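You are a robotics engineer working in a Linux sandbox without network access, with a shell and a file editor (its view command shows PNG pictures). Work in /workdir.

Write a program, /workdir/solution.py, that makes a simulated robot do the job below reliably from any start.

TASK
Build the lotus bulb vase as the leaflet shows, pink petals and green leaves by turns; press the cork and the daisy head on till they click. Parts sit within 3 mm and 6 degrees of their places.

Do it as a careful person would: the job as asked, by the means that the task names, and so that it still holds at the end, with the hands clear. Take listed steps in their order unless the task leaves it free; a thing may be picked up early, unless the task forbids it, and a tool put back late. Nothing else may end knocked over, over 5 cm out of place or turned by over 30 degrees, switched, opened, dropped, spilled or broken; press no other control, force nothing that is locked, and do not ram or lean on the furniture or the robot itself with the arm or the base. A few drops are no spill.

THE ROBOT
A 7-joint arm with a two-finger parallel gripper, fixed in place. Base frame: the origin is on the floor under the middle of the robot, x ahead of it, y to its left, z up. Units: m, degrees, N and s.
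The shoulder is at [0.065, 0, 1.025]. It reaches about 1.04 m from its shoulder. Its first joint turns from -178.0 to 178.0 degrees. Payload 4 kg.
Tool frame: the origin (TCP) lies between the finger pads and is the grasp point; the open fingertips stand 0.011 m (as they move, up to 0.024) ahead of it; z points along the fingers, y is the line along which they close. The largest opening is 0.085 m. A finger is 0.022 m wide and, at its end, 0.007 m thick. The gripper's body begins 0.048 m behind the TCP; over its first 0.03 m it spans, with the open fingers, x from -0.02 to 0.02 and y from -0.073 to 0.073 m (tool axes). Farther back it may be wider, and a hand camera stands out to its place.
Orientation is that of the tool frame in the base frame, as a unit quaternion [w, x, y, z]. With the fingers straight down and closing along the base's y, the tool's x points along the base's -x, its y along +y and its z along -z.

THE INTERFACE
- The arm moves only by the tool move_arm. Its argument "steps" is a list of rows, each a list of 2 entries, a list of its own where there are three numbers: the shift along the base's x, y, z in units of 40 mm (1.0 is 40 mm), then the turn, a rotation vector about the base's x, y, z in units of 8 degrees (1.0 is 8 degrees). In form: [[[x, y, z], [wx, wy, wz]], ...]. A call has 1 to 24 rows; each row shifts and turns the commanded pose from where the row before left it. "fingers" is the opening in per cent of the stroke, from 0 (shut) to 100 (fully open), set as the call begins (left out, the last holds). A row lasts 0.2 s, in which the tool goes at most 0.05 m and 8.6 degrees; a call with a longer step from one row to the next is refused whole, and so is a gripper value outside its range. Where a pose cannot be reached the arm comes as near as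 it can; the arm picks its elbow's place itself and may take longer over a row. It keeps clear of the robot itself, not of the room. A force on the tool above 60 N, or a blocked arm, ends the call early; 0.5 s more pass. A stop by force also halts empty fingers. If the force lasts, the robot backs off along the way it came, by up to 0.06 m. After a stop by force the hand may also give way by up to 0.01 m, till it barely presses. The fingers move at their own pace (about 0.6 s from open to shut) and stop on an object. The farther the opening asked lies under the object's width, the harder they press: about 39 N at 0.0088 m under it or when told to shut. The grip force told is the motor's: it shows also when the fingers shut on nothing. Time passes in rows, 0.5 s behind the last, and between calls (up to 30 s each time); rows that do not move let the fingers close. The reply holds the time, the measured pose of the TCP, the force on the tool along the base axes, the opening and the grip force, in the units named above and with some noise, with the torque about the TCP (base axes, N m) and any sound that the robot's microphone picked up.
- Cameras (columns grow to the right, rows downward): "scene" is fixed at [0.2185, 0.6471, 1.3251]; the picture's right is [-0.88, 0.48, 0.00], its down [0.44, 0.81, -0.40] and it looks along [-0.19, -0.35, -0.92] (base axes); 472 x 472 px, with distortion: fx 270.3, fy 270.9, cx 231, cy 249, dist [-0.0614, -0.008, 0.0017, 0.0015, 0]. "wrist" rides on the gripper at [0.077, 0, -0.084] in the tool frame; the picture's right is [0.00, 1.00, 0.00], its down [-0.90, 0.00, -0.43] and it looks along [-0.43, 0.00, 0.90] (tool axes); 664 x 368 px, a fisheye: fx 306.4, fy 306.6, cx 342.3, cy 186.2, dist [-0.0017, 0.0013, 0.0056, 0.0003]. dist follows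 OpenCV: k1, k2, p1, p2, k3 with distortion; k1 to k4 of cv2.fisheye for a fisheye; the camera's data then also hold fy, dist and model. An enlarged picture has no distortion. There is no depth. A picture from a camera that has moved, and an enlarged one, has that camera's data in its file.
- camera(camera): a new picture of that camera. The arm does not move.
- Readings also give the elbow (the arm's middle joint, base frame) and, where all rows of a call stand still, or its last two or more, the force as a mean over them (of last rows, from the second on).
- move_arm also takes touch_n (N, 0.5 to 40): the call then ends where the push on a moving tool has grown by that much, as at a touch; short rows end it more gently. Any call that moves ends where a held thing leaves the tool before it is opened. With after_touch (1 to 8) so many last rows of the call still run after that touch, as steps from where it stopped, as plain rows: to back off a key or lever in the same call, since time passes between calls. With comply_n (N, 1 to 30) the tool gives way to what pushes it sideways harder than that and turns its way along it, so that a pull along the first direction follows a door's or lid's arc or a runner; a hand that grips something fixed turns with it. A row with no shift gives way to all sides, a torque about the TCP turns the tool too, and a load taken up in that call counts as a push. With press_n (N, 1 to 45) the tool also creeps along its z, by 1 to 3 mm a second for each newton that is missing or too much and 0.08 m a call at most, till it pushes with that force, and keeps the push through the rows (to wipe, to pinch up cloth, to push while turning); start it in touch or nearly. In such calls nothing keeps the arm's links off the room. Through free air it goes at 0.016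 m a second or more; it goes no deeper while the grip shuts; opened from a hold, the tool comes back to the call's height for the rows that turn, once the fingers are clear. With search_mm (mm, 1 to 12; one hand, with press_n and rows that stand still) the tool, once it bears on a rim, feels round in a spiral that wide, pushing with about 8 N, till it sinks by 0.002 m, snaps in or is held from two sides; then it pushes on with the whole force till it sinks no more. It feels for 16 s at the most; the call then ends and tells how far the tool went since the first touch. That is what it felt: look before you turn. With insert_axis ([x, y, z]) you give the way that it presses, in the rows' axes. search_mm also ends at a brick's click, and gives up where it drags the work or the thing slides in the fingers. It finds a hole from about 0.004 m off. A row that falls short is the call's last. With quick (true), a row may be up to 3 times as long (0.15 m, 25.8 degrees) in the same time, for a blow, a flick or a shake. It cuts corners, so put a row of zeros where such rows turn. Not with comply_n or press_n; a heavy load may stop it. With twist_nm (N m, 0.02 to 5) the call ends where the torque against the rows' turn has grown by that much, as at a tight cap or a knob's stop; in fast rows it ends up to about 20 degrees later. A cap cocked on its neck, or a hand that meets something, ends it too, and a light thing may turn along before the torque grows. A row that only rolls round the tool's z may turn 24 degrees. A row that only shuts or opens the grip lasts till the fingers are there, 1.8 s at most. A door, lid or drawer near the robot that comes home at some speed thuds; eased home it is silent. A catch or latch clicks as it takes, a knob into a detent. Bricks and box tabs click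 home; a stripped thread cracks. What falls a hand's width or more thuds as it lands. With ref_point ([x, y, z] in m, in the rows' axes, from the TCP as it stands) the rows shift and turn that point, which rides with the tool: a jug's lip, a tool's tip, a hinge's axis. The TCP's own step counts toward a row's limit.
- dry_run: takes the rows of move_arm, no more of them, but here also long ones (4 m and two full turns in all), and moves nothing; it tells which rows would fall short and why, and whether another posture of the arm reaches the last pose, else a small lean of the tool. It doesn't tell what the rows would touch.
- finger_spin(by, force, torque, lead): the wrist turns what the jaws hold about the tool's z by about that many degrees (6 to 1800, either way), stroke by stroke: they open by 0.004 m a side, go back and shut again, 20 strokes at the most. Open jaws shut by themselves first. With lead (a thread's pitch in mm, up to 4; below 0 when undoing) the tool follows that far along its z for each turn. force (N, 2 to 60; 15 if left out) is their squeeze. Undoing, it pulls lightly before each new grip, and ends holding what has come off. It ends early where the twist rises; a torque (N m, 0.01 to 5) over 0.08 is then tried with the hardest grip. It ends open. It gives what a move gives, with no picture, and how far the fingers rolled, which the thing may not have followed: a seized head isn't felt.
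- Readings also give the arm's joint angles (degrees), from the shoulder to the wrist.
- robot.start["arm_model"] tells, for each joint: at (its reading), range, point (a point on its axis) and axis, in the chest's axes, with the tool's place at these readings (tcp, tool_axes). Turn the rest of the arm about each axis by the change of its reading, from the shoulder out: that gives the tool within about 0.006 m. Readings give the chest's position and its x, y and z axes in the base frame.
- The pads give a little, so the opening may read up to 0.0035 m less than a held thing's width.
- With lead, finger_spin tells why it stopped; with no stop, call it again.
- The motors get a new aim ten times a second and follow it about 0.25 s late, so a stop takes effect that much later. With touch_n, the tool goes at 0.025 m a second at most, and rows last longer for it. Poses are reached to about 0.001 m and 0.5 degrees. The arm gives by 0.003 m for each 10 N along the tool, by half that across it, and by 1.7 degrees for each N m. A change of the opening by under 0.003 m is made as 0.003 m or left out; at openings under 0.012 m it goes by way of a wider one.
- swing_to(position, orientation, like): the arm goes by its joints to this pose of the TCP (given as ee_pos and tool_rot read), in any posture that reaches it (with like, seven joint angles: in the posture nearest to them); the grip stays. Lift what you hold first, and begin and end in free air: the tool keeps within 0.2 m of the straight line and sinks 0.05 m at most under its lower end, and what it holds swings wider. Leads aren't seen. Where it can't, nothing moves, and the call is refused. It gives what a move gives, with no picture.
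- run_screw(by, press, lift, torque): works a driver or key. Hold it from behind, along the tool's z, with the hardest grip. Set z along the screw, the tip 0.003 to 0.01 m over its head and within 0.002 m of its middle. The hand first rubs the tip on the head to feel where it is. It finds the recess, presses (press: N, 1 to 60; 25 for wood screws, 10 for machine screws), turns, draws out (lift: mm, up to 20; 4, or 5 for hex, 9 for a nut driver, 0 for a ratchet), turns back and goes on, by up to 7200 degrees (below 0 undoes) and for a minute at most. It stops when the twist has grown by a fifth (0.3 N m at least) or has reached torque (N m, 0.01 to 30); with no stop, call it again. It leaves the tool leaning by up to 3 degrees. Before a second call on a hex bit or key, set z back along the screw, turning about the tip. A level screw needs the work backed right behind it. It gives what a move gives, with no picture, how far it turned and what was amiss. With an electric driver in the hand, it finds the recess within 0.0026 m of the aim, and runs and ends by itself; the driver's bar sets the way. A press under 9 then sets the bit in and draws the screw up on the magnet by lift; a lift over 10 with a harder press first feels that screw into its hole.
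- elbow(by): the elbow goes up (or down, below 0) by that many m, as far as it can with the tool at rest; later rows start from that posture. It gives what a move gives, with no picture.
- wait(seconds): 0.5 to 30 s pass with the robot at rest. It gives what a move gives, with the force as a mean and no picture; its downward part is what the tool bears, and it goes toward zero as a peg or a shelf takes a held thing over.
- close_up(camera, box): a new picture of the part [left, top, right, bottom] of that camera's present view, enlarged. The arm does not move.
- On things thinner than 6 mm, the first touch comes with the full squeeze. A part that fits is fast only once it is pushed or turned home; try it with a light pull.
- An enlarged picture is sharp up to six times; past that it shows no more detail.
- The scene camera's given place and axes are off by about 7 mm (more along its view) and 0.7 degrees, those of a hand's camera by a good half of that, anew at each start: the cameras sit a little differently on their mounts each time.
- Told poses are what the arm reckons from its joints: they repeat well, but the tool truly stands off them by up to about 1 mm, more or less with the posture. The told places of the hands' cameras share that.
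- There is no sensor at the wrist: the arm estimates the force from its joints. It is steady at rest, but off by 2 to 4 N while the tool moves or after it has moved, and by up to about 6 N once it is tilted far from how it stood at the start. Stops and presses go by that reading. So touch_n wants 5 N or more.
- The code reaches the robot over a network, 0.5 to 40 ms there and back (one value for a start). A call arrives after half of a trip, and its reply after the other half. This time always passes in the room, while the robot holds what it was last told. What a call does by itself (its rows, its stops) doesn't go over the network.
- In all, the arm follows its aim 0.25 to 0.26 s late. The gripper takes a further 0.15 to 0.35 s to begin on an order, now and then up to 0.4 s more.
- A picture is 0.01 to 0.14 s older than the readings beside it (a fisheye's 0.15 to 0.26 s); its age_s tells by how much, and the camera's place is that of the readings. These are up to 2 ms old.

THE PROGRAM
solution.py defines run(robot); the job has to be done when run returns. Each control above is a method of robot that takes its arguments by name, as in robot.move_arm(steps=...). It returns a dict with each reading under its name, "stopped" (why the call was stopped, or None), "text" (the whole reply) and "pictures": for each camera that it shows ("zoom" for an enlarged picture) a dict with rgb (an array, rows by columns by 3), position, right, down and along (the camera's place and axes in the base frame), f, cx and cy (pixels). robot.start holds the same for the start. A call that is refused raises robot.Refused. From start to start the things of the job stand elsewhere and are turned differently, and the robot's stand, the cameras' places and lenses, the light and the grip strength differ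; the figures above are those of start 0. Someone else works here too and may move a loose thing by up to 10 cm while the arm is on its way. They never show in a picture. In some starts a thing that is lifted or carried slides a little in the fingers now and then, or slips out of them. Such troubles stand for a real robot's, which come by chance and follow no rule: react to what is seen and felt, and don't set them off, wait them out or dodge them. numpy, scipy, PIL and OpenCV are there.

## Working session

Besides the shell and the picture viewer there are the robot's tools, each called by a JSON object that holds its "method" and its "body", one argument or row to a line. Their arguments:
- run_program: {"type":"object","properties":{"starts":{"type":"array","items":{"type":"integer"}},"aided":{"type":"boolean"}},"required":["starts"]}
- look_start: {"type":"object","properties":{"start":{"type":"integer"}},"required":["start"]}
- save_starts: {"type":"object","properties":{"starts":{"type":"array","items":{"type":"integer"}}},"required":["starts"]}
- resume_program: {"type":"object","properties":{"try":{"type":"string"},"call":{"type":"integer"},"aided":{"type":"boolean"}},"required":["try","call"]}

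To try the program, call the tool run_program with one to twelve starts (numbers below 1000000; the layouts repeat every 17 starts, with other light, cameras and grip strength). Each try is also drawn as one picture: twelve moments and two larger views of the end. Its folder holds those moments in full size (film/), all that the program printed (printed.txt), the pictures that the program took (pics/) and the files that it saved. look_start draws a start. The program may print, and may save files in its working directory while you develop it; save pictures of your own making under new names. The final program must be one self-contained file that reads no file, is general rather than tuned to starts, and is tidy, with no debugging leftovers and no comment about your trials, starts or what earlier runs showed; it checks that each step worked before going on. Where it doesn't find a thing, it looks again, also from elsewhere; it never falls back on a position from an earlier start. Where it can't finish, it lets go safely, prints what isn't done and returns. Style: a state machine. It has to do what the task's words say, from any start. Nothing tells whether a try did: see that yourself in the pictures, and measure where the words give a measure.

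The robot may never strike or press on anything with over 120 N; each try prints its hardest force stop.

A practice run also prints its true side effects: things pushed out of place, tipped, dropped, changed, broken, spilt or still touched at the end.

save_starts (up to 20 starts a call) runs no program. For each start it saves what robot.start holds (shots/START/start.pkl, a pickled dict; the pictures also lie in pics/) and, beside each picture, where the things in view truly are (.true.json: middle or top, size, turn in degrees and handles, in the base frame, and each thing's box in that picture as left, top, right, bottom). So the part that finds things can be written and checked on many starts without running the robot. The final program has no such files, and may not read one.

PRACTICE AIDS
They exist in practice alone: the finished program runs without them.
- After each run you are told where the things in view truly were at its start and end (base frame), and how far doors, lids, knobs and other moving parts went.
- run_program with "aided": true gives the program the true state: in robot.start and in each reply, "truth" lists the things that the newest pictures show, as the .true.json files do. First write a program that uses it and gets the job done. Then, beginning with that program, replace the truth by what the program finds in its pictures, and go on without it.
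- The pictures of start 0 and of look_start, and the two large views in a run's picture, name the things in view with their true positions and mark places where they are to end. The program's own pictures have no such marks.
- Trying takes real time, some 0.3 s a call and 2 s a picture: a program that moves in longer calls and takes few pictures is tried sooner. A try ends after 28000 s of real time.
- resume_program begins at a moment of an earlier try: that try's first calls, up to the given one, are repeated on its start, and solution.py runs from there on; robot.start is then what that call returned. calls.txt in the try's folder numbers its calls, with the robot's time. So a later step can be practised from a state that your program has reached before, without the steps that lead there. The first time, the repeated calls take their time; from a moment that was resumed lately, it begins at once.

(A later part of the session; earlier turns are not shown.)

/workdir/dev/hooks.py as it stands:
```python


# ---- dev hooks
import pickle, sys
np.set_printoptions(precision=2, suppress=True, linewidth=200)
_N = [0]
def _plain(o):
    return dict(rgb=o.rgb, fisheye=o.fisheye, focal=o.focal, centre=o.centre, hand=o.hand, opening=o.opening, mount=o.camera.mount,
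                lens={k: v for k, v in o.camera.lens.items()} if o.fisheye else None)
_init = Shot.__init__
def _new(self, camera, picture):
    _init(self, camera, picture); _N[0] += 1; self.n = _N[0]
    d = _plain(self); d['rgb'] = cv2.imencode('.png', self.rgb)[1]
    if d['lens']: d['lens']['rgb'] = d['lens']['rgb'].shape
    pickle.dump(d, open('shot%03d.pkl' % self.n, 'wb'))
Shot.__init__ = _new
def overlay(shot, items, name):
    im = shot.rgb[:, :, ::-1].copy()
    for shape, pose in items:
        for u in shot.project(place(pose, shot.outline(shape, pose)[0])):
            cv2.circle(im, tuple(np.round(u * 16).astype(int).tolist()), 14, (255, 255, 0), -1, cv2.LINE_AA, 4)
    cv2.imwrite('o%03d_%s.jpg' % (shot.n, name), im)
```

```bash
cd /workdir; wc -l src/*.py; cat build.sh; cat ck.sh
```

```text
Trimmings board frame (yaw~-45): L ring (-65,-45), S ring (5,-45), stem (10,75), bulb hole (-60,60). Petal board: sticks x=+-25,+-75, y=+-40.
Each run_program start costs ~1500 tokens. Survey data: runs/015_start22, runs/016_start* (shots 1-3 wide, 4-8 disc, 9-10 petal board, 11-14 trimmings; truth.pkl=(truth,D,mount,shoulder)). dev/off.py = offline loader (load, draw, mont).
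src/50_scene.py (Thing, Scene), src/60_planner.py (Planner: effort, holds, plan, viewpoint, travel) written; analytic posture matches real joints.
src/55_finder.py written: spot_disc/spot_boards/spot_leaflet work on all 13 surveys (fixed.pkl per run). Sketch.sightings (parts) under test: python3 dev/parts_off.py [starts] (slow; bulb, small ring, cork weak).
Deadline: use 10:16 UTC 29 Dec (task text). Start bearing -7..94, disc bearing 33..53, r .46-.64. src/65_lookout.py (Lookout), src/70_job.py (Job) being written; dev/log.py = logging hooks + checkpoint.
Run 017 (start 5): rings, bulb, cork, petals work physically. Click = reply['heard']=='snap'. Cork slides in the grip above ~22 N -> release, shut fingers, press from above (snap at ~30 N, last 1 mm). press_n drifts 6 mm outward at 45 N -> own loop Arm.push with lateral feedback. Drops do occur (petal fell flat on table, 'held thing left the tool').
ck.sh MORE RUN:CALL... [dev files] builds a resume build (stops after MORE parts).
   161 src/10_geometry.py
   166 src/20_arm.py
   217 src/30_camera.py
   347 src/40_shapes.py
   156 src/50_scene.py
   273 src/55_finder.py
   283 src/60_planner.py
   244 src/65_lookout.py
   505 src/70_job.py
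  2352 total
#!/bin/bash
# build.sh [dev files...]  -> solution.py
cd /workdir; cat src/*.py "$@" > solution.py; python3 -m py_compile solution.py
#!/bin/bash
# ck.sh MORE RUN:CALL [RUN:CALL...] [extra dev .py files] -> solution.py that restores the matching checkpoint and stops after MORE parts
cd /workdir; echo "MORE = $1; CHECKPOINTS = []" > tmp/ck.py; shift; extra=""
for a in "$@"; do case $a in *.py) extra="$extra $a";; *) echo "CHECKPOINTS.append('$(base64 -w0 runs/${a%:*}/ck$(printf %03d ${a#*:}).pkl)')" >> tmp/ck.py;; esac; done
./build.sh dev/hooks.py dev/log.py tmp/ck.py $extra
```

```bash
cd /workdir && cat src/70_job.py
```

```text
# --------------------------------------------------------------------------------------- job

# What a part is fitted to, its seats in that thing's frame, how far it slides in, how far short of the seat it may
# be let go, how far aside it is held so that the camera sees past it, whether it clicks, and the push (N) that gets it on.
Fitting = namedtuple("Fitting", "base seats entry spare aside clicks force", defaults=[0.0, 0.0, False, 0.0])

FITTINGS = {
    "large ring": Fitting("disc", [frame(origin=4 * MM * UP)], 8 * MM, spare=0.5 * MM),
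    "bulb": Fitting("disc", [frame(origin=-2 * MM * UP)], 10 * MM),
    "small ring": Fitting("bulb", [frame(origin=79.5 * MM * UP)], 34 * MM, spare=0.7 * MM),
    "cork": Fitting("bulb", [frame(origin=100 * MM * UP)], 10 * MM, spare=MM, aside=0.015, clicks=True),
    "petal": Fitting("disc", DISC.seats[0::2], Disc.SLOT_DEPTH),
    "leaf": Fitting("disc", DISC.seats[1::2], Disc.SLOT_DEPTH),
    "stem": Fitting("cork", [frame(origin=4 * MM * UP)], 18 * MM),
    "daisy": Fitting("stem", [frame(origin=70 * MM * UP)], 8 * MM, spare=3 * MM, aside=0.03, clicks=True, force=35.0),
}


class Job:
    """The state machine.  Each state is a method that returns the next state, or None at the end.

    survey -> choose -> (locate) -> approach -> grasp -> carry -> insert -> (straighten) -> release -> check -> accept -> choose

    `accept` first sends a part that has not clicked to `press`, and a leaning daisy to `centre`.  A part that can't be
    fitted as it lies is taken to a stopover (`set_down`), and from there taken anew.  After a setback `recover` goes on
    with find_base, drag, back_out (-> put_down) or stand_back, and with give_up when its patience is used up.
    """
    HOVER, RIM, SQUEEZE, PRESS, PATIENCE = 14 * MM, 2.3 * MM, 9 * MM, 53.0, 60
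    OFFSETS = np.array(list(product(np.linspace(-3.6, 3.6, 25), repeat=2))) * MM
    NUDGES = np.r_[1.5 * heading(np.arange(0, 360, 60)), 3 * heading(np.arange(0, 360, 30))] * MM

    def __init__(self, robot):
        self.arm = Arm(robot)
        self.camera, self.scene = Camera(self.arm), Scene(table=self.arm.pose[2, 3] - 0.2)
        self.planner = Planner(self.arm, self.camera, self.scene)
        self.lookout = Lookout(self.planner)
        self.seated, self.once_seated = {}, set()
        self.setbacks, self.back_outs, self.centrings = Counter(), 0, 0
        self.part = self.plan = self.held = self.shoved = None

    # ---- what is where

    @property
    def fitting(self):
        return FITTINGS[self.part.name]

    def waiting(self):
        return [part for part in self.scene.parts if part not in self.seated]

    def free_seats(self, name):
        fitting = FITTINGS[name]
        base = next(thing for thing in [self.scene.disc] + self.scene.parts if thing.name == fitting.base)
        taken = [berth.seat for part, berth in self.seated.items() if part.name == name]
        return [Berth(base, local, fitting.entry, fitting.spare, seat) for seat, local in enumerate(fitting.seats)
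                if seat not in taken and base.pose is not None]

    def in_turn(self, state):
        """This state, unless an earlier part has to be fitted again first."""
        return state if self.waiting()[0].name == self.part.name else self.choose

    def stopovers(self):
        return (self.planner.stick_stands if isinstance(self.part.shape, Stick) else self.planner.resting_places)(self.part)

    def nearest_seat(self, pose):
        return min(self.free_seats(self.part.name), key=lambda berth: length(origin(berth.pose) - origin(pose)))

    def in_seat(self):
        """Whether the part sits in a seat; one that has to click may still stand a little proud."""
        seat, pose = self.nearest_seat(self.part.pose).pose, self.part.pose
        distance, angle = gap(self.part.shape.twin(seat, pose), pose)
        return distance < (7 * MM if self.fitting.clicks else 3 * MM) and angle < 6.5

    def sag(self):
        """How far the daisy's boss stands aside from the cork's axis."""
        stem = self.nearest_seat(self.part.pose).base
        return (self.part.shape.middle(self.part.pose) - origin(self.seated[stem].pose)) * [1, 1, 0]

    @staticmethod
    def likely_poses(shape, seat):
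        """The ways in which a part may sit in its seat: sticks and the stem have play, and lean."""
        if isinstance(shape, Stick):
            return [seat @ frame(turn([1, 0, 0], lean)) for lean in (-3, 3)]
        if shape not in (STEM, DAISY):
            return [seat]
        foot = inverse(FITTINGS["daisy"].seats[0]) if shape is DAISY else frame()
        return [seat] + [seat @ foot @ frame(turn(heading(way), 2.5)) @ inverse(foot) for way in range(0, 360, 60)]

    def move_along(self, thing, pose):
        """Gives a thing a new pose, and with it everything that is fitted to it."""
        for part, berth in self.seated.items():
            if berth.base is thing:
                self.move_along(part, pose @ inverse(thing.pose) @ part.pose)
        thing.pose = pose

    def unseat(self, part):
        """Takes a part, and all that was fitted to it, off the list of what is done."""
        for other in [other for other, berth in self.seated.items() if berth.base is part]:
            self.unseat(other)
        del self.seated[part]
        part.forget()

    def measure_seated(self, part):
        guesses, slack = [part.pose], (0.5, 0.5, 0.5, 0.3, 0.3, 0.1)
        if part.shape is BULB:
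            guesses += [shifted(part.pose, nudge) for nudge in self.NUDGES]
        if part.shape is STEM:
            guesses, slack = guesses + self.likely_poses(STEM, self.seated[part].pose), (0.3, 0.3, 0.3, 2, 2, 0.1)
        seen = self.lookout.measure(part, guesses, slack)
        return Sighting(seen.merit, seen.pose)

    def sight(self, berth):
        """Measures the things that carry a berth from the lowest up, as far as they are in view; the highest has to show."""
        stack, missing = [berth.base] * (berth.base is not self.scene.ground), []
        while stack and stack[0] in self.seated:
            stack.insert(0, self.seated[stack[0]].base)
        for base in stack:
            if base not in self.seated:
                seen = self.lookout.measure_base(base, origin(base.pose if base is self.scene.disc else berth.pose))
            elif self.lookout.in_view(base) > 0.2:
                seen = self.measure_seated(base)
            else:
                continue
            missing = [] if seen.merit > 0.4 else missing + [base]
            if not missing:
                self.move_along(base, seen.pose)
        if missing and missing[0] in self.seated and self.back_outs:
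            self.unseat(missing[0])
            raise Setback(f"the {missing[0].name} has come out")
        if missing:
            self.shoved = stack[0]
            raise Shoved(f"the {missing[0].name} is not where it was")

    def target(self):
        return self.part.shape.twin(self.plan.berth.pose, self.plan.release @ self.held)

    def hand_for(self, short, aside=(0, 0)):
        """The hand's pose that holds the part this far short of its berth."""
        return shifted(self.target() @ frame(origin=[*aside, 0]), short * self.plan.berth.way_out) @ inverse(self.held)

    def hover(self):
        """The hand's pose over the berth, just high enough for the camera to see all of the held part."""
        hands = [self.hand_for(self.plan.berth.entry + self.HOVER + higher) for higher in (0, 0.02, 0.04, 0.06)]
        hands = [shifted(hand, -self.fitting.aside * unit(hand[:3, 0] * [1, 1, 0])) for hand in hands]
        screen, points = self.scene.screen(self.part), place(self.held, self.part.shape.balls[:, :3])
        return min(hands, key=lambda hand: (self.arm.ease(hand) < 0, screen(place(hand, points), origin(hand @ self.camera.mount)).sum()))

    def offset(self):
        """Where the held part is, seen from its berth."""
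        return origin(inverse(self.target()) @ self.arm.pose @ self.held)

    def holding(self):
        return self.held is not None and self.arm.opening > self.plan.grip.width - self.SQUEEZE + 2.5 * MM

    def hold_on(self):
        if not self.holding():
            raise Setback(f"the {self.part.name} slipped out")

    def replan(self, seats):
        """Chooses anew where to take the held part."""
        self.plan = self.planner.plan(self.part, seats, self.stopovers, Grip(inverse(self.held), self.plan.grip.width, 0.0))

    def bring(self, hand):
        if self.holding():
            self.planner.travel(hand, (self.part,), place_balls(self.held, self.part.shape.balls))
        else:
            self.planner.travel(hand)

    # ---- states

    def survey(self):
        arm = self.arm
        arm.unfold(self.lookout.perch(azimuth(origin(arm.pose) - arm.shoulder)))
        arm.raise_elbow()
        self.lookout.survey()
        return self.choose

    def choose(self):
        waiting = self.waiting()
        if not waiting:
            return self.leave
        alike = [part for part in waiting if part.name == waiting[0].name]
        self.part = min(alike, key=lambda part: (self.setbacks[part] // 10, part.last is None, part.pose is None))
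        self.arm.clicked = self.part in self.once_seated
        return self.approach if self.part.pose is not None else self.locate

    def locate(self):
        """Looks for the part where it may be; one that was lost over its seat may have fallen in."""
        part, leads = self.part, []
        if part.last is not None:
            seat, leads = self.nearest_seat(part.last).pose, [[part.last]]
            if length((origin(seat) - origin(part.last))[:2]) < 0.045:
                spun = [seat @ yawed(angle) for angle in part.shape.spins[1:]]
                leads.insert(0, self.likely_poses(part.shape, seat) + spun + [part.last])
        self.lookout.search(part, leads)
        return self.accept if self.in_seat() else self.choose

    def approach(self):
        part, planner = self.part, self.planner
        for _ in range(4):
            plan = planner.plan(part, self.free_seats(part.name), self.stopovers)
            planner.set_fingers(plan.opening)
            planner.travel(along(plan.hand, -planner.BACK_OFF))
            if not self.lookout.confirm(part):
                planner.failed.append(plan.hand)
                raise Setback(f"the {part.name} is not where it was")
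            hand = part.shape.twin(part.pose, plan.hand @ inverse(plan.grip.hand)) @ plan.grip.hand
            distance, angle = gap(hand, plan.hand)
            if distance < 8 * MM and angle < 10 and np.isfinite(planner.effort(hand[None], (plan.opening,), (part,), least=-MM)[0]):
                self.plan = plan._replace(hand=hand)
                return self.grasp
        raise Setback(f"the {part.name} looks different each time")

    def grasp(self):
        arm, part, hand, grip = self.arm, self.part, self.plan.hand, self.plan.grip
        arm.follow([along(hand, -0.035), along(hand, -0.022)], step=0.01)
        arm.follow([along(hand, -3 * MM)], step=4 * MM, touch_n=7)
        if not arm.stopped:
            arm.settle(along(hand, -3 * MM), -axis_of(hand), 0.5 * MM)
            arm.follow([hand], step=1.5 * MM, touch_n=7)
        if gap(arm.pose, hand)[0] > 2 * MM:
            self.planner.failed.append(hand)
            raise Setback(f"the fingers met something on the way to the {part.name}")
        if grip.sink.any():
            arm.follow([hand @ frame(origin=grip.sink)], step=1.5 * MM)
        arm.grip(grip.width - self.SQUEEZE)
        if abs(arm.opening - grip.width + MM) > 4 * MM:
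            self.planner.failed.append(hand)
            raise Setback(f"the fingers missed the {part.name}")
        held = inverse(arm.pose) @ part.pose
        self.held = shifted(held, [0, -place(held, origin(grip.hand)[2] * UP)[1], 0])
        arm.clicked, self.back_outs = False, 0
        self.once_seated.discard(part)
        way = axis_of(part.pose) if tilt_of(part.pose) < 30 else UP
        if not arm.follow([shifted(arm.aim, 0.024 * way)], step=4 * MM):
            raise Setback(f"the {part.name} did not come along")
        return self.carry

    def carry(self):
        arm, part, berth = self.arm, self.part, self.plan.berth
        self.hold_on()
        self.bring(self.hover())
        seen = self.lookout.measure_held(part, self.held)
        self.hold_on()
        if seen.score > Lookout.PRESENT:
            part.pose, self.held = seen.pose, inverse(arm.pose) @ seen.pose
        elif berth.entry:
            raise Setback(f"the {part.name} does not show in the fingers")
        self.sight(berth)
        if np.isinf(self.planner.effort(self.hand_for(berth.spare)[None], (arm.opening,), (part,), least=-2.5 * MM)[0]):
            raise Setback(f"the {part.name} has turned in the fingers")
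        return self.insert if berth.entry else self.set_down

    def set_down(self):
        self.arm.follow([self.hand_for(9 * MM), self.hand_for(-MM)], step=1.5 * MM, touch_n=5)
        return self.release

    def insert(self):
        """Lowers the part into its berth; where it meets the rim, tries the likeliest spot that is left.

        The stem tips away from a miss, so it gets only a few tries before it is looked at anew.
        """
        arm, berth, back = self.arm, self.plan.berth, self.plan.berth.way_out
        flat = isinstance(self.part.shape, Stick)
        spread = np.array([0.6 if flat else 1.0, 1.0]) * MM
        uphill = -unit(self.target()[2, :2]) * MM * (tilt_of(berth.pose) > 15)
        chances = (1 + length(self.OFFSETS / spread) ** 2 / 4) ** -2.5
        for _ in range(2 if berth.base.shape is STEM else 5 if uphill.any() else 8):
            aside = self.OFFSETS[chances.argmax()] - 0.4 * uphill
            above = self.hand_for(berth.entry + 2 * MM, aside)
            if arm.follow([shifted(above, 3.9 * MM * back), above], step=1.5 * MM, touch_n=9):
                arm.settle(above, back, 0.25 * MM, origin(self.held))
            self.hold_on()
            if arm.stopped:
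                raise Setback(f"the {self.part.name} touched too early")
            touches = self.feel_in(aside, uphill)
            if arm.clicked or self.offset()[2] < berth.spare + (4.5 if flat or self.part.shape is CORK else 2.5) * MM:
                return self.straighten if berth.base.shape is STEM else self.release
            for touch in touches:
                miss = (self.OFFSETS - touch[:2]) * spread / MM ** 2
                chances *= 1 - 0.9 * np.exp(-length(miss / 0.65) ** 2)
            if self.offset()[2] < berth.entry - self.RIM:
                chances *= np.exp(-length(miss) ** 2)
            arm.follow([shifted(arm.aim, (berth.entry + 4 * MM - self.offset()[2]) * back)], step=2 * MM)
        raise Setback(f"the {self.part.name} does not go in")

    def lower(self, aside, force):
        """Lowers the part over a spot until it touches; returns where it then is."""
        self.arm.follow([self.hand_for(min(self.plan.berth.spare, MM) - 2.5 * MM, aside)], step=MM, touch_n=force)
        self.hold_on()
        return self.offset()

    def try_again(self, force, by=(0, 0), rock=0.0):
        """Lowers the part once more, after a step aside or after rocking it about its foot."""
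        foot = frame(origin=3 * MM * UP)
        aside = self.offset()[:2] + by
        self.held = self.held @ foot @ frame(turn([1, 0, 0], rock)) @ inverse(foot)
        self.arm.follow([self.hand_for(self.offset()[2], aside)])
        return self.lower(aside, force)

    def feel_in(self, aside, uphill):
        """Works the part in at one spot; returns the places where it was held up.

        On the low rim of a slanted slot it steps uphill till the high wall catches it.  A stick that jams is rocked.
        """
        berth, touches = self.plan.berth, [self.lower(aside, 5)]
        rim = berth.entry - self.RIM
        while uphill.any() and touches[-1][2] > rim and len(touches) < 4:
            touches.append(self.try_again(5, by=0.9 * uphill))
        if berth.spare + MM < touches[-1][2] < rim:
            touches.append(self.try_again(6))
        for rocks in ((2, 1.5, 1.5), (-4, -1.5, -1.5)) if isinstance(self.part.shape, Stick) else [[0]]:
            for rock in rocks:
                if not berth.spare + 2 * MM < touches[-1][2] < rim:
                    break
                touches.append(self.try_again(7, rock=rock))
                if touches[-1][2] > touches[-2][2] - 0.7 * MM:
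                    break
        if self.fitting.force and not self.arm.clicked:
            self.arm.push(-berth.way_out, self.fitting.force, touches[-1][2] + 4 * MM)
            self.hold_on()
        return touches

    def straighten(self):
        """Stands the stem upright by the head that is now on it."""
        stem, short = self.plan.berth.base, self.offset()[2]
        stem.pose = level(stem.pose)
        self.arm.follow([self.hand_for(short)], step=0.7 * MM)
        self.arm.follow([shifted(self.arm.aim, origin(self.hand_for(short)) - origin(self.arm.pose))], step=0.7 * MM)
        return self.release

    def release(self):
        self.let_go()
        if self.plan.berth.seat is None:
            self.part.pose = self.part.pose if self.plan.berth.entry else self.scene.laid(self.part.shape, self.part.pose)
            self.setbacks[self.part] += 1
            return self.in_turn(self.approach) if self.setbacks[self.part] <= self.PATIENCE else self.give_up
        return self.check

    def let_go(self):
        arm = self.arm
        if self.held is not None:
            self.part.pose, self.held = arm.pose @ self.held, None
        arm.grip(self.plan.grip.width + self.planner.LET_GO)
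        arm.follow([along(arm.aim, -0.01)], step=4 * MM)
        arm.follow([along(arm.aim, 0.01 - self.planner.BACK_OFF)], step=0.012)

    def check(self):
        part, berth = self.part, self.nearest_seat(self.part.pose)
        self.arm.grip(self.plan.grip.width + 0.02)
        if not self.fitting.clicks:
            self.sight(berth)
        seats = self.likely_poses(part.shape, part.shape.twin(berth.pose, part.pose))
        guesses = [along(seat, proud * MM) for proud in (0, 3, 6, 10) for seat in seats]
        seen = self.lookout.measure(part, guesses, (0.7, 0.7, 1.5, 2, 2, 3))
        part.pose = seen.pose
        if seen.score < Lookout.PRESENT or not self.in_seat():
            raise Setback(f"the {part.name} does not sit as it should")
        return self.accept

    def accept(self):
        if self.fitting.clicks and not self.arm.clicked:
            return self.press
        if self.part.shape is DAISY and length(self.sag()) > 2 * MM and self.centrings < 3:
            return self.centre
        self.seated[self.part] = self.nearest_seat(self.part.pose)
        self.once_seated.add(self.part)
        return self.choose

    def centre(self):
        """Stands a leaning daisy up: the fingers come together round the place where its boss ought to be."""
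        arm, planner, grip, sag = self.arm, self.planner, DAISY.grips[0], self.sag()
        self.centrings += 1
        upright = shifted(level(self.part.pose), MM * UP - sag)
        hand = planner.easiest([upright @ yawed(azimuth(sag) + side) @ grip.hand for side in (-90, 90)], 0.035, (self.part,))
        planner.set_fingers(0.035)
        planner.travel(along(hand, -0.03))
        arm.follow([along(hand, -0.012), hand], step=4 * MM)
        arm.settle(hand, UP, 0.3 * MM)
        arm.grip(grip.width + 4 * MM)
        arm.grip(grip.width + 0.5 * MM)
        self.let_go()
        return self.check

    def press(self):
        """Presses on the part's top with shut fingers."""
        arm, part, planner = self.arm, self.part, self.planner
        top = place(part.pose, part.shape.profile[-1, 1] * UP)
        hand = planner.easiest([hand_at(hand_turn(yaw), top, fingertip(0) + 3 * MM) for yaw in range(0, 360, 15)], 0)
        planner.travel(along(hand, -0.03))
        arm.grip(0)
        arm.follow([along(hand, -0.012), hand], step=4 * MM)
        arm.settle(hand, UP, 0.3 * MM, fingertip(0) * UP)
        arm.push(-UP, self.PRESS, 16 * MM)
        arm.follow([along(hand, -planner.BACK_OFF)], step=0.01)
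        if not arm.clicked:
            raise Setback(f"the {part.name} did not click")
        return self.check

    def leave(self):
        if self.scene.disc.pose is not None:
            self.lookout.overview(azimuth(origin(self.scene.disc.pose) - self.arm.shoulder))

    # ---- setbacks

    def recover(self, state, trouble):
        print(f"Setback: {trouble}")
        self.setbacks[self.part] += {Lost: 21, OutOfGrasp: 3}.get(type(trouble), 1)
        if state in (self.give_up, self.leave):
            return self.leave if state == self.give_up else None
        if self.setbacks[self.part] > self.PATIENCE:
            return self.give_up
        if self.part is None:
            return self.survey
        if isinstance(trouble, Shoved):
            return self.find_base
        if isinstance(trouble, OutOfGrasp) and not self.holding():
            return self.drag
        return self.back_out if self.holding() else self.stand_back

    def find_base(self):
        """Finds the shoved disc or board from both sides, past whatever the hand holds, and then measures it."""
        scene, base, shots = self.scene, self.shoved, []
        for aside in (-22, 22):
            self.bring(self.lookout.perch(azimuth(origin(scene.disc.pose) - self.arm.shoulder) + aside))
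            self.arm.rest()
            shots.append(self.camera.wide())
        shown, pose = (spot_rim(shots, base.pose, 0.2) if base is scene.disc else
                       spot_boards(shots, scene, self.lookout.white)[scene.boards.index(base)])
        if shown < 0.45:
            raise Setback(f"the {base.name} does not show")
        self.move_along(base, pose)
        shown, pose = self.lookout.measure_base(base, origin(base.pose))
        if shown > 0.4:
            self.move_along(base, pose)
        return self.back_out if self.holding() else self.stand_back

    def drag(self):
        """Drags the part into the open with the shut fingertips."""
        arm, part = self.arm, self.part
        start, end = self.planner.drag(part)
        self.planner.failed.append(start)
        self.planner.set_fingers(0)
        self.planner.travel(shifted(start, 0.015 * UP))
        arm.follow([shifted(start, -6 * MM * UP)], step=1.5 * MM, touch_n=5)
        pressed = shifted(arm.pose, -2.5 * MM * UP)
        arm.follow([pressed], step=1.5 * MM)
        arm.follow([shifted(pressed, origin(end) - origin(start))], step=3 * MM, touch_n=12)
        part.pose = shifted(part.pose, (origin(arm.pose) - origin(start)) * [1, 1, 0])
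        arm.follow([shifted(arm.pose, 0.015 * UP)], step=4 * MM)
        return self.stand_back

    def back_out(self):
        """Draws the held part back, and chooses anew where to take it; later on, a stopover, where it is gripped anew."""
        pose = self.arm.pose @ self.held
        self.arm.follow([shifted(self.arm.aim, 0.012 * (axis_of(pose) if tilt_of(pose) < 30 else UP))], step=4 * MM)
        self.planner.failed.append(self.plan.release)
        self.back_outs += 1
        if self.back_outs < 5:
            with suppress(OutOfGrasp):
                self.replan(self.free_seats(self.part.name) if self.back_outs < 3 else [])
                return self.carry
        return self.put_down

    def put_down(self):
        """Sets the held part down in a free spot, however it sits in the fingers."""
        self.bring(self.planner.landing(self.part, self.held))
        self.touch_down()
        return self.stand_back

    def touch_down(self):
        self.arm.follow([shifted(self.arm.aim, (self.scene.table - self.arm.aim[2, 3]) * UP)], step=2 * MM, touch_n=6)
        self.let_go()

    def stand_back(self):
        """Takes the empty hand out of the way, to look for the part again."""
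        arm, part = self.arm, self.part
        if self.held is not None:
            part.pose, self.held = self.scene.dropped(part.shape, arm.pose @ self.held), None
        arm.grip(arm.opening + 8 * MM)
        arm.follow([along(arm.aim, -0.03)], step=0.006)
        arm.grip(max(arm.opening, 0.04))
        part.forget()
        return self.in_turn(self.locate)

    def give_up(self):
        """Sets down what the hand still holds."""
        if self.holding():
            with suppress(Setback):
                self.bring(self.planner.landing(self.part, self.held))
            self.touch_down()
        return self.leave


def run(robot):
    job = Job(robot)
    state = job.survey
    while state is not None:
        try:
            state = state()
        except Exception as trouble:  # whatever goes wrong, the hand has to end clear and empty
            state = job.recover(state, trouble)
    missing = [part.name for part in job.waiting()]
    print("Not done: " + ", ".join(missing) + "." if missing else "The vase is built.")
```

```bash
cd /workdir && cat src/60_planner.py
```

```text
# ----------------------------------------------------------------------------------- planner

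class Berth(namedtuple("Berth", "base local entry spare seat")):
    """A place for a part: on which thing and where on it, how far the part slides in, how far short it may be
    let go, and which of its seats in the vase this is (None for a stopover on the way there)."""

    @property
    def pose(self):
        return self.base.pose @ self.local

    @property
    def way_out(self):
        return axis_of(self.pose) if self.entry else UP


Plan = namedtuple("Plan", "grip opening hand berth release")


class Planner:
    """Chooses grips, viewpoints and paths that the arm reaches and that keep clear of everything."""
    BACK_OFF, HEADROOM, LET_GO = 0.045, 0.16, 6 * MM
    CLIMBS = (0, 0), (0, 0.8), (0.7, 0), (0.35, 3)
    TURNS = [hand_turn(yaw, tipped(towards, lean)) for yaw in range(0, 360, 30)
             for towards, lean in [(0, 0), *product(range(0, 360, 45), (12, 24, 36))]]

    def __init__(self, arm, camera, scene):
        self.arm, self.camera, self.scene = arm, camera, scene
        self.failed = []

    def effort(self, hands, openings, skip=(), margin=8 * MM, least=0.6 * MM):
        """How awkward each hand pose is; infinite where it is out of reach or touches something."""
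        ease = self.arm.ease(hands)
        corners = hand_dots(openings[0])[::3]
        usable = (ease > 0) & ((hands[:, 2, :3] @ corners.T).min(1) + hands[:, 2, 3] > self.scene.table)
        cost = np.full(len(hands), np.inf)
        if usable.any():
            gaps = np.min([self.scene.gaps(hands[usable], opening, skip) for opening in openings], 0)
            cost[usable] = (np.clip(1 - ease[usable] / 20, 0, 1) ** 2 + (np.clip(1 - gaps / margin, 0, 1) ** 2).sum(1) +
                            np.where(gaps.min(1) < least, np.inf, 0))
        for hand in self.failed:
            cost += (length(origin(hands) - origin(hand)) < 0.05) & ((hands[:, :3, :3] * hand[:3, :3]).sum((1, 2)) > 2.95)
        return cost

    def easiest(self, hands, opening, skip=()):
        hands = np.array(hands)
        return hands[np.argmin(self.effort(hands, (opening,), skip) + np.abs(self.arm.posture(hands)[4] - self.arm.joints[6]) / 1000)]

    def holds(self, part, grips, pose, room):
        """For each grip of a part at this pose, opened by `room`: the least effort, and the hand's pose that has it."""
        turned = np.array([pose @ yawed(angle) for angle in part.shape.turns if angle % 15 == 0])
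        hands = turned @ np.array([grip.hand for grip in grips])[:, None]
        costs = np.abs(self.arm.posture(hands)[4] - self.arm.joints[6]) / 1000 + (np.maximum(lean_of(hands) - 35, 0) / 25) ** 2
        costs[self.arm.ease(hands @ frame(origin=-self.BACK_OFF * UP)) < 0] = np.inf
        for width in {grip.width for grip in grips}:
            some = np.isfinite(costs) & [[grip.width == width] for grip in grips]
            costs[some] += self.effort(hands[some], (width + room, width), (part,))
        return costs.min(1), hands[np.arange(len(grips)), costs.argmin(1)]

    def plan(self, part, seats, stopovers, hold=None):
        """How to take a part to one of its seats, or to one of the `stopovers()` from which it can be taken there.

        `hold` is the grip in which it already is, if any.
        """
        grips = part.shape.grips + (hold,) * (hold is not None)
        own = np.array([np.inf if grip is hold else grip.cost for grip in grips])
        take, hands, room = np.where(np.isinf(own), 0, np.inf), [None] * len(grips), 0.0
        for room in (14 * MM, 8 * MM, 4 * MM) * (hold is None):
            take, hands = self.holds(part, grips, part.pose, room)
            take += own
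            if np.isfinite(take.min()):
                break

        def place_in(berth):
            spread = 0.02 if berth.base is self.scene.ground else self.LET_GO
            return self.holds(part, grips, shifted(berth.pose, berth.spare * berth.way_out), spread)

        berths, places = list(seats), [place_in(berth) for berth in seats]
        costs = np.array([cost for cost, _ in places]).reshape(-1, len(grips))
        if not seats or (take + costs).min() > (own + costs).min() + 4.5:
            berths += stopovers()
            places += [place_in(berth) for berth in berths[len(seats):]]
            costs = np.array([cost for cost, _ in places])
        onward = np.array([np.inf if seats and berth.seat is None else 0.0 for berth in berths])
        for _ in range(2):
            finish = (costs + onward[:, None]).min(0)
            onward = np.minimum(onward, 1 + (costs + own + finish).min(1))
        total = take + costs + onward[:, None]
        if not np.isfinite(total.min()):
            raise OutOfGrasp(f"there is no way to move the {part.name}")
        to, by = np.unravel_index(total.argmin(), total.shape)
        room = min(room, 6 * MM) if grips[by].sink.any() else room
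        return Plan(grips[by], min(grips[by].width + room, STROKE), hands[by], berths[to], places[to][1][by])

    def resting_places(self, part):
        spot, middle = self.free_spot(part), frame(origin=-part.shape.middle(frame()))
        poses = [frame(resting(yaw, tilt, twist), spot) @ middle for tilt, twist, sunk in chain(part.shape.rests, part.shape.topples)
                 if not sunk for yaw in range(0, 360, 30 if tilt % 180 else 360)]
        poses = np.array([self.scene.dropped(part.shape, pose) for pose in poses])
        return [Berth(self.scene.ground, pose, 0, 4 * MM, None) for pose in poses[self.roomy(part, poses)]]

    def roomy(self, part, poses):
        """Which of these poses keep a part well away from all others, or as far as can be."""
        rooms = np.array([self.scene.room_for(part, pose) for pose in poses])
        return rooms > min(rooms.max() - MM, 12 * MM)

    def stick_stands(self, part):
        """The free slots of the petal board, and the rails, across which a stick lies with room for the fingers under it."""
        (holder, rails), depth = self.scene.boards, Board.SLOT_DEPTH * MM
        middle = frame(origin=-part.shape.middle(frame()))
        return ([Berth(holder, along(mouth, -depth), depth, 0, None) for mouth in self.scene.free_mouths(holder)] +
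                [Berth(rails, frame(resting(yaw, 90, 90), BRIDGE) @ middle, 0, 0, None) for yaw in (-15, 0, 15, 165, 180, 195)])

    def landing(self, part, held):
        """The hand's pose above a free spot that holds a part as nearly at rest as the hand can turn it."""
        scene, shape, spot = self.scene, part.shape, self.free_spot(part)
        poses = [frame(rotation) @ held for rotation in self.TURNS]
        poses = np.array([scene.dropped(shape, shifted(pose, spot - shape.middle(pose))) for pose in poses])
        poses = poses[self.roomy(part, poses)]
        hands = np.array([shifted(pose, 0.02 * UP) for pose in poses]) @ inverse(held)
        topple = np.array([gap(scene.laid(shape, pose), pose)[1] for pose in poses])
        return hands[np.argmin(self.effort(hands, (self.arm.opening,), (part,), margin=0.03) + topple / 20 + lean_of(hands) / 60)]

    def free_spot(self, part):
        """The place on a board, or on the block that held the sticks, that has the most level room round it."""
        grid = np.array(list(product(np.arange(-0.1, 0.101, 0.01), np.arange(-0.11, 0.111, 0.01), [Board.THICKNESS * MM])))
        spots = np.concatenate([place(board.pose, grid) for board in self.scene.boards])
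        spots[:len(grid), 2] = self.scene.floor(spots[:len(grid)])
        room = np.zeros(len(spots))
        for radius in np.arange(0.005, 0.06, 0.005):
            floor = self.scene.floor(spots[:, None] + radius * heading(np.arange(0, 360, 15)))
            room[(np.abs(floor - spots[:, 2:]).max(1) < MM) & (room > radius - 0.006)] = radius
        others = np.concatenate([thing.balls() for thing in self.scene.known([part])])
        apart = (length(spots[:, None, :2] - others[:, :2]) - others[:, 3]).min(1)
        reach = length((spots - self.arm.shoulder)[:, :2])
        return spots[np.argmax(3 * np.minimum(room, apart) + np.minimum(apart, 0.1) - 0.2 * np.abs(reach - 0.52))]

    def touches(self, part):
        """The best poses of the shut hand with its tip on top of a part and clear of any step beside it, and their costs.

        The tip goes on the highest places near the middle; on a stick it may also go anywhere along its length.
        """
        balls, hands, costs = part.balls(), [], []
        tops = balls[:, :3] + balls[:, 3:] * UP
        misses = 0.5 * length(balls[:, :3] - part.shape.middle(part.pose)) - tops[:, 2]
        misses -= misses.min()
        places = [index for index in np.argsort(misses)[:7] if misses[index] < 4.5 * MM]
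        if isinstance(part.shape, Stick):
            places += [*range(4, len(balls), 9), 1, len(balls) - 2]
        for index, rotation in product(set(places), self.TURNS):
            dots = hand_dots(0) @ rotation.T
            hands.append(frame(rotation, tops[index] - dots[dots[:, 2] < dots[:, 2].min() + 0.1 * MM].mean(0)))
            costs.append(misses[index] / 0.01)
        hands = np.array(hands)
        raised = self.effort(frame(origin=3 * MM * UP) @ hands, (0,), (part,), margin=5 * MM, least=2.5 * MM)
        costs = np.array(costs) + self.effort(hands, (0,), (part,)) + np.minimum(raised, 4) + lean_of(hands) / 10
        return hands[np.argsort(costs)[:24]], np.sort(costs)[:24]

    def drag(self, part):
        """Two poses of the shut hand between which its tip drags a part to where it is easier to take.

        The part may not climb a step or go towards the table's edge, and brushes past other parts only if it must.
        """
        scene, shape, (hands, costs) = self.scene, part.shape, self.touches(part)
        brink = min(scene.inland(shape.middle(part.pose)), 0.05)
        sunk, room = max(scene.sunk(shape, part.pose), 0), min(scene.room_for(part, part.pose), 2 * MM)
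        own, best = [grip.cost for grip in shape.grips], (np.inf,)
        for way, distance in product(heading(np.arange(0, 360, 15)), (0.025, 0.05, 0.08)):
            path = [shifted(part.pose, share * distance * way) for share in np.linspace(0.125, 1, 8)]
            rooms = np.array([scene.room_for(part, pose) for pose in path])
            if (scene.inland(shape.middle(path[-1])) > brink and rooms.min() > min(room, 0) - 1.5 * MM and
                    all(scene.sunk(shape, pose) < sunk + MM for pose in path)):
                take = min((self.holds(part, shape.grips, scene.laid(shape, path[-1]), 8 * MM)[0] + own).min(), 15)
                ends = [frame(origin=share * distance * way) @ hands for share in (0.5, 1)]
                total = costs + sum(self.effort(end, (0,), (part,)) for end in ends) / 2 + take + 20 * distance
                total += 10 * np.sum(rooms < max(room - MM, 0))
                best = min(best, (total.min(), hands[total.argmin()], ends[1][total.argmin()]), key=first)
        if np.isinf(best[0]):
            raise Setback(f"there is no way to drag the {part.name}")
        return best[1:]

    def viewpoint(self, points, distance, slant, avoid=(), skip=()):
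        """A hand pose that shows the points from about `slant` degrees off the vertical, and not from where `avoid` are."""
        point, sight = points.mean(0), self.camera.mount[:3, :3] @ turn([1, 0, 0], 12) @ UP
        hands = np.array([frame(r, point - r @ (origin(self.camera.mount) + distance * sight)) for r in self.TURNS])
        eyes = origin(hands @ self.camera.mount)
        cost = self.effort(hands, (STROKE,), margin=0.02, least=0.012) + ((between(eyes - point, UP) - slant) / 15) ** 2
        cost += np.abs(self.arm.posture(hands)[4] - self.arm.joints[6]) / 200 + lean_of(hands) / 60
        for eye in avoid:
            cost += 3 * np.clip(1 - between(eyes - point, eye - point) / (1.5 * slant + 10), 0, 1)
        if np.isinf(cost.min()):
            raise Setback("there is no place to look from")
        screen = self.scene.screen(*skip)
        return hands[min(np.argsort(cost)[:60], key=lambda index: cost[index] + 5 * screen(points, eyes[index]).mean())]

    def sweep(self, start, end):
        """Closely spaced hand poses on an arc round the shoulder, with the last joint staying in its range."""
        ends = [origin(pose) - self.arm.shoulder for pose in (start, end)]
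        bearings = azimuth(ends[0]) + np.array([0, wrap(azimuth(ends[1]) - azimuth(ends[0]))])
        rolls = [self.arm.posture(pose)[4] for pose in (start, end)]
        rolls = [roll if abs(roll) < 172 else self.arm.joints[6] + wrap(roll - self.arm.joints[6]) for roll in rolls]
        yaws = [bearing + roll + wrap(hand_yaw(pose) - bearing - roll) for pose, bearing, roll in zip((start, end), bearings, rolls)]
        count = int(max(gap(start, end)[0] / 0.011, (abs(yaws[1] - yaws[0]) + between(axis_of(start), axis_of(end))) / 2.2)) + 2
        table = np.array([[length(e[:2]), e[2], bearing, yaw, *-axis_of(pose)]
                          for e, bearing, yaw, pose in zip(ends, bearings, yaws, (start, end))])
        return np.array([frame(hand_turn(row[3], unit(row[4:])), self.arm.shoulder + row[0] * heading(row[2]) + row[1] * UP)
                         for row in np.linspace(*table, count)])

    def climbed(self, pose, height, pull, upright):
        """The hand raised to a height, drawn towards the shoulder by a share of the rise, and with less lean."""
        inward = unit((self.arm.shoulder - origin(pose)) * [1, 1, 0])
        rotation = hand_turn(hand_yaw(pose), unit(upright * UP - axis_of(pose)))
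        return frame(rotation, origin(pose) + max(height - pose[2, 3], 0) * (UP + pull * inward))

    def peril(self, hands, load):
        """How long a way through these hand poses is, with a load counting for more the higher and the nearer the edge it is."""
        corners, rolls = origin(hands @ frame(origin=load[:, :3].mean(0))), self.arm.posture(hands)[4]
        points = np.linspace(corners[:-1], corners[1:], 8)
        weights = 0.04 + np.exp(-(self.scene.inland(points) + 0.03) / (0.015 + 0.25 * (points[..., 2] - self.scene.table)))
        return weights.mean(0) @ np.maximum(length(np.diff(corners, axis=0)), np.abs(np.diff(rolls)) / 200)

    def route(self, start, goal, margin, skip, load):
        """A clear way up, across and down, as a list of legs; a load is kept low and over the table, an empty hand high."""
        ends = np.array([start, goal])
        needed = np.minimum(self.scene.gaps(ends, self.arm.opening, skip, load).min(0) - 0.7 * MM, margin)
        lowest = self.scene.table + (0 if len(load) or gap(start, goal)[0] < 0.04 else self.HEADROOM)

        def clear(leg):
            return (self.arm.ease(leg).min() > min(self.arm.ease(ends).min(), 0) - 3 and
                    all((self.scene.gaps(hands, self.arm.opening, skip, load) > needed).all() for hands in (leg[::-7], leg)))

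        @lru_cache(None)
        def top(end, height, climb):
            return self.climbed(ends[end], height, *climb)

        @lru_cache(None)
        def rise(end, height, climb):
            leg = self.sweep(ends[end], top(end, height, climb))
            return leg if clear(leg) else None

        heights = max(origin(ends)[:, 2].min(), lowest) + np.arange(0, 0.3, 0.025)
        choices = [((0, height, up), (1, height, down)) for height, up, down in product(heights, self.CLIMBS, self.CLIMBS)]
        if len(load):
            choices.sort(key=lambda choice: self.peril(np.array([start, top(*choice[0]), top(*choice[1]), goal]), load))
        for up, down in choices:
            if rise(*up) is not None and rise(*down) is not None:
                across = self.sweep(top(*up), top(*down))
                if clear(across):
                    return [rise(*up), across, rise(*down)[::-1]]
        return []

    def way_to(self, goal, skip, load):
        """Hand poses through free air, if need be by way of a high, upright one or with less room to spare."""
        arm = self.arm
        bearing = azimuth(origin(arm.aim) + origin(goal) - 2 * arm.shoulder)
        home = frame(hand_turn(bearing), (arm.shoulder + 0.5 * heading(bearing)) * [1, 1, 0] + (self.scene.table + 0.3) * UP)
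        for margin, stops in product((12 * MM, 4 * MM), ([arm.aim, goal], [arm.aim, home, goal])):
            routes = [self.route(a, b, margin, skip, load) for a, b in zip(stops, stops[1:])]
            if all(routes):
                return [pose for leg in chain(*routes) for pose in leg[::-3][::-1] if gap(leg[0], pose) > (1e-6, 1e-3)] + [goal]
        return None

    def set_fingers(self, opening):
        """Gives the empty fingers an opening, after drawing them back from whatever they would meet or pinch."""
        arm = self.arm
        hands = np.array([along(arm.aim, -back) for back in (0, 0.015, 0.03, 0.045)])
        gaps = np.min([self.scene.gaps(hands, width) for width in (opening, (opening + arm.opening) / 2)], (0, 2))
        clearest = np.argmax(np.minimum(gaps, 6 * MM))
        if clearest:
            arm.follow([hands[clearest]], step=0.01)
        arm.grip(opening)

    def travel(self, goal, skip=(), load=np.zeros((0, 4))):
        arm, way = self.arm, self.way_to(goal, skip, load)
        arrived = way is not None and arm.follow(way)
        if arrived:
            arm.raise_elbow()
            if gap(arm.pose, goal)[0] > 3 * MM or gap(arm.pose, goal)[1] > 2:
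                arm.follow([goal], step=0.01)
        if not arrived or gap(arm.pose, goal)[0] > 4 * MM or gap(arm.pose, goal)[1] > 3:
            self.failed.append(goal)
            raise Setback(f"the hand did not get where it should ({arm.stopped or 'no way there'})")
```

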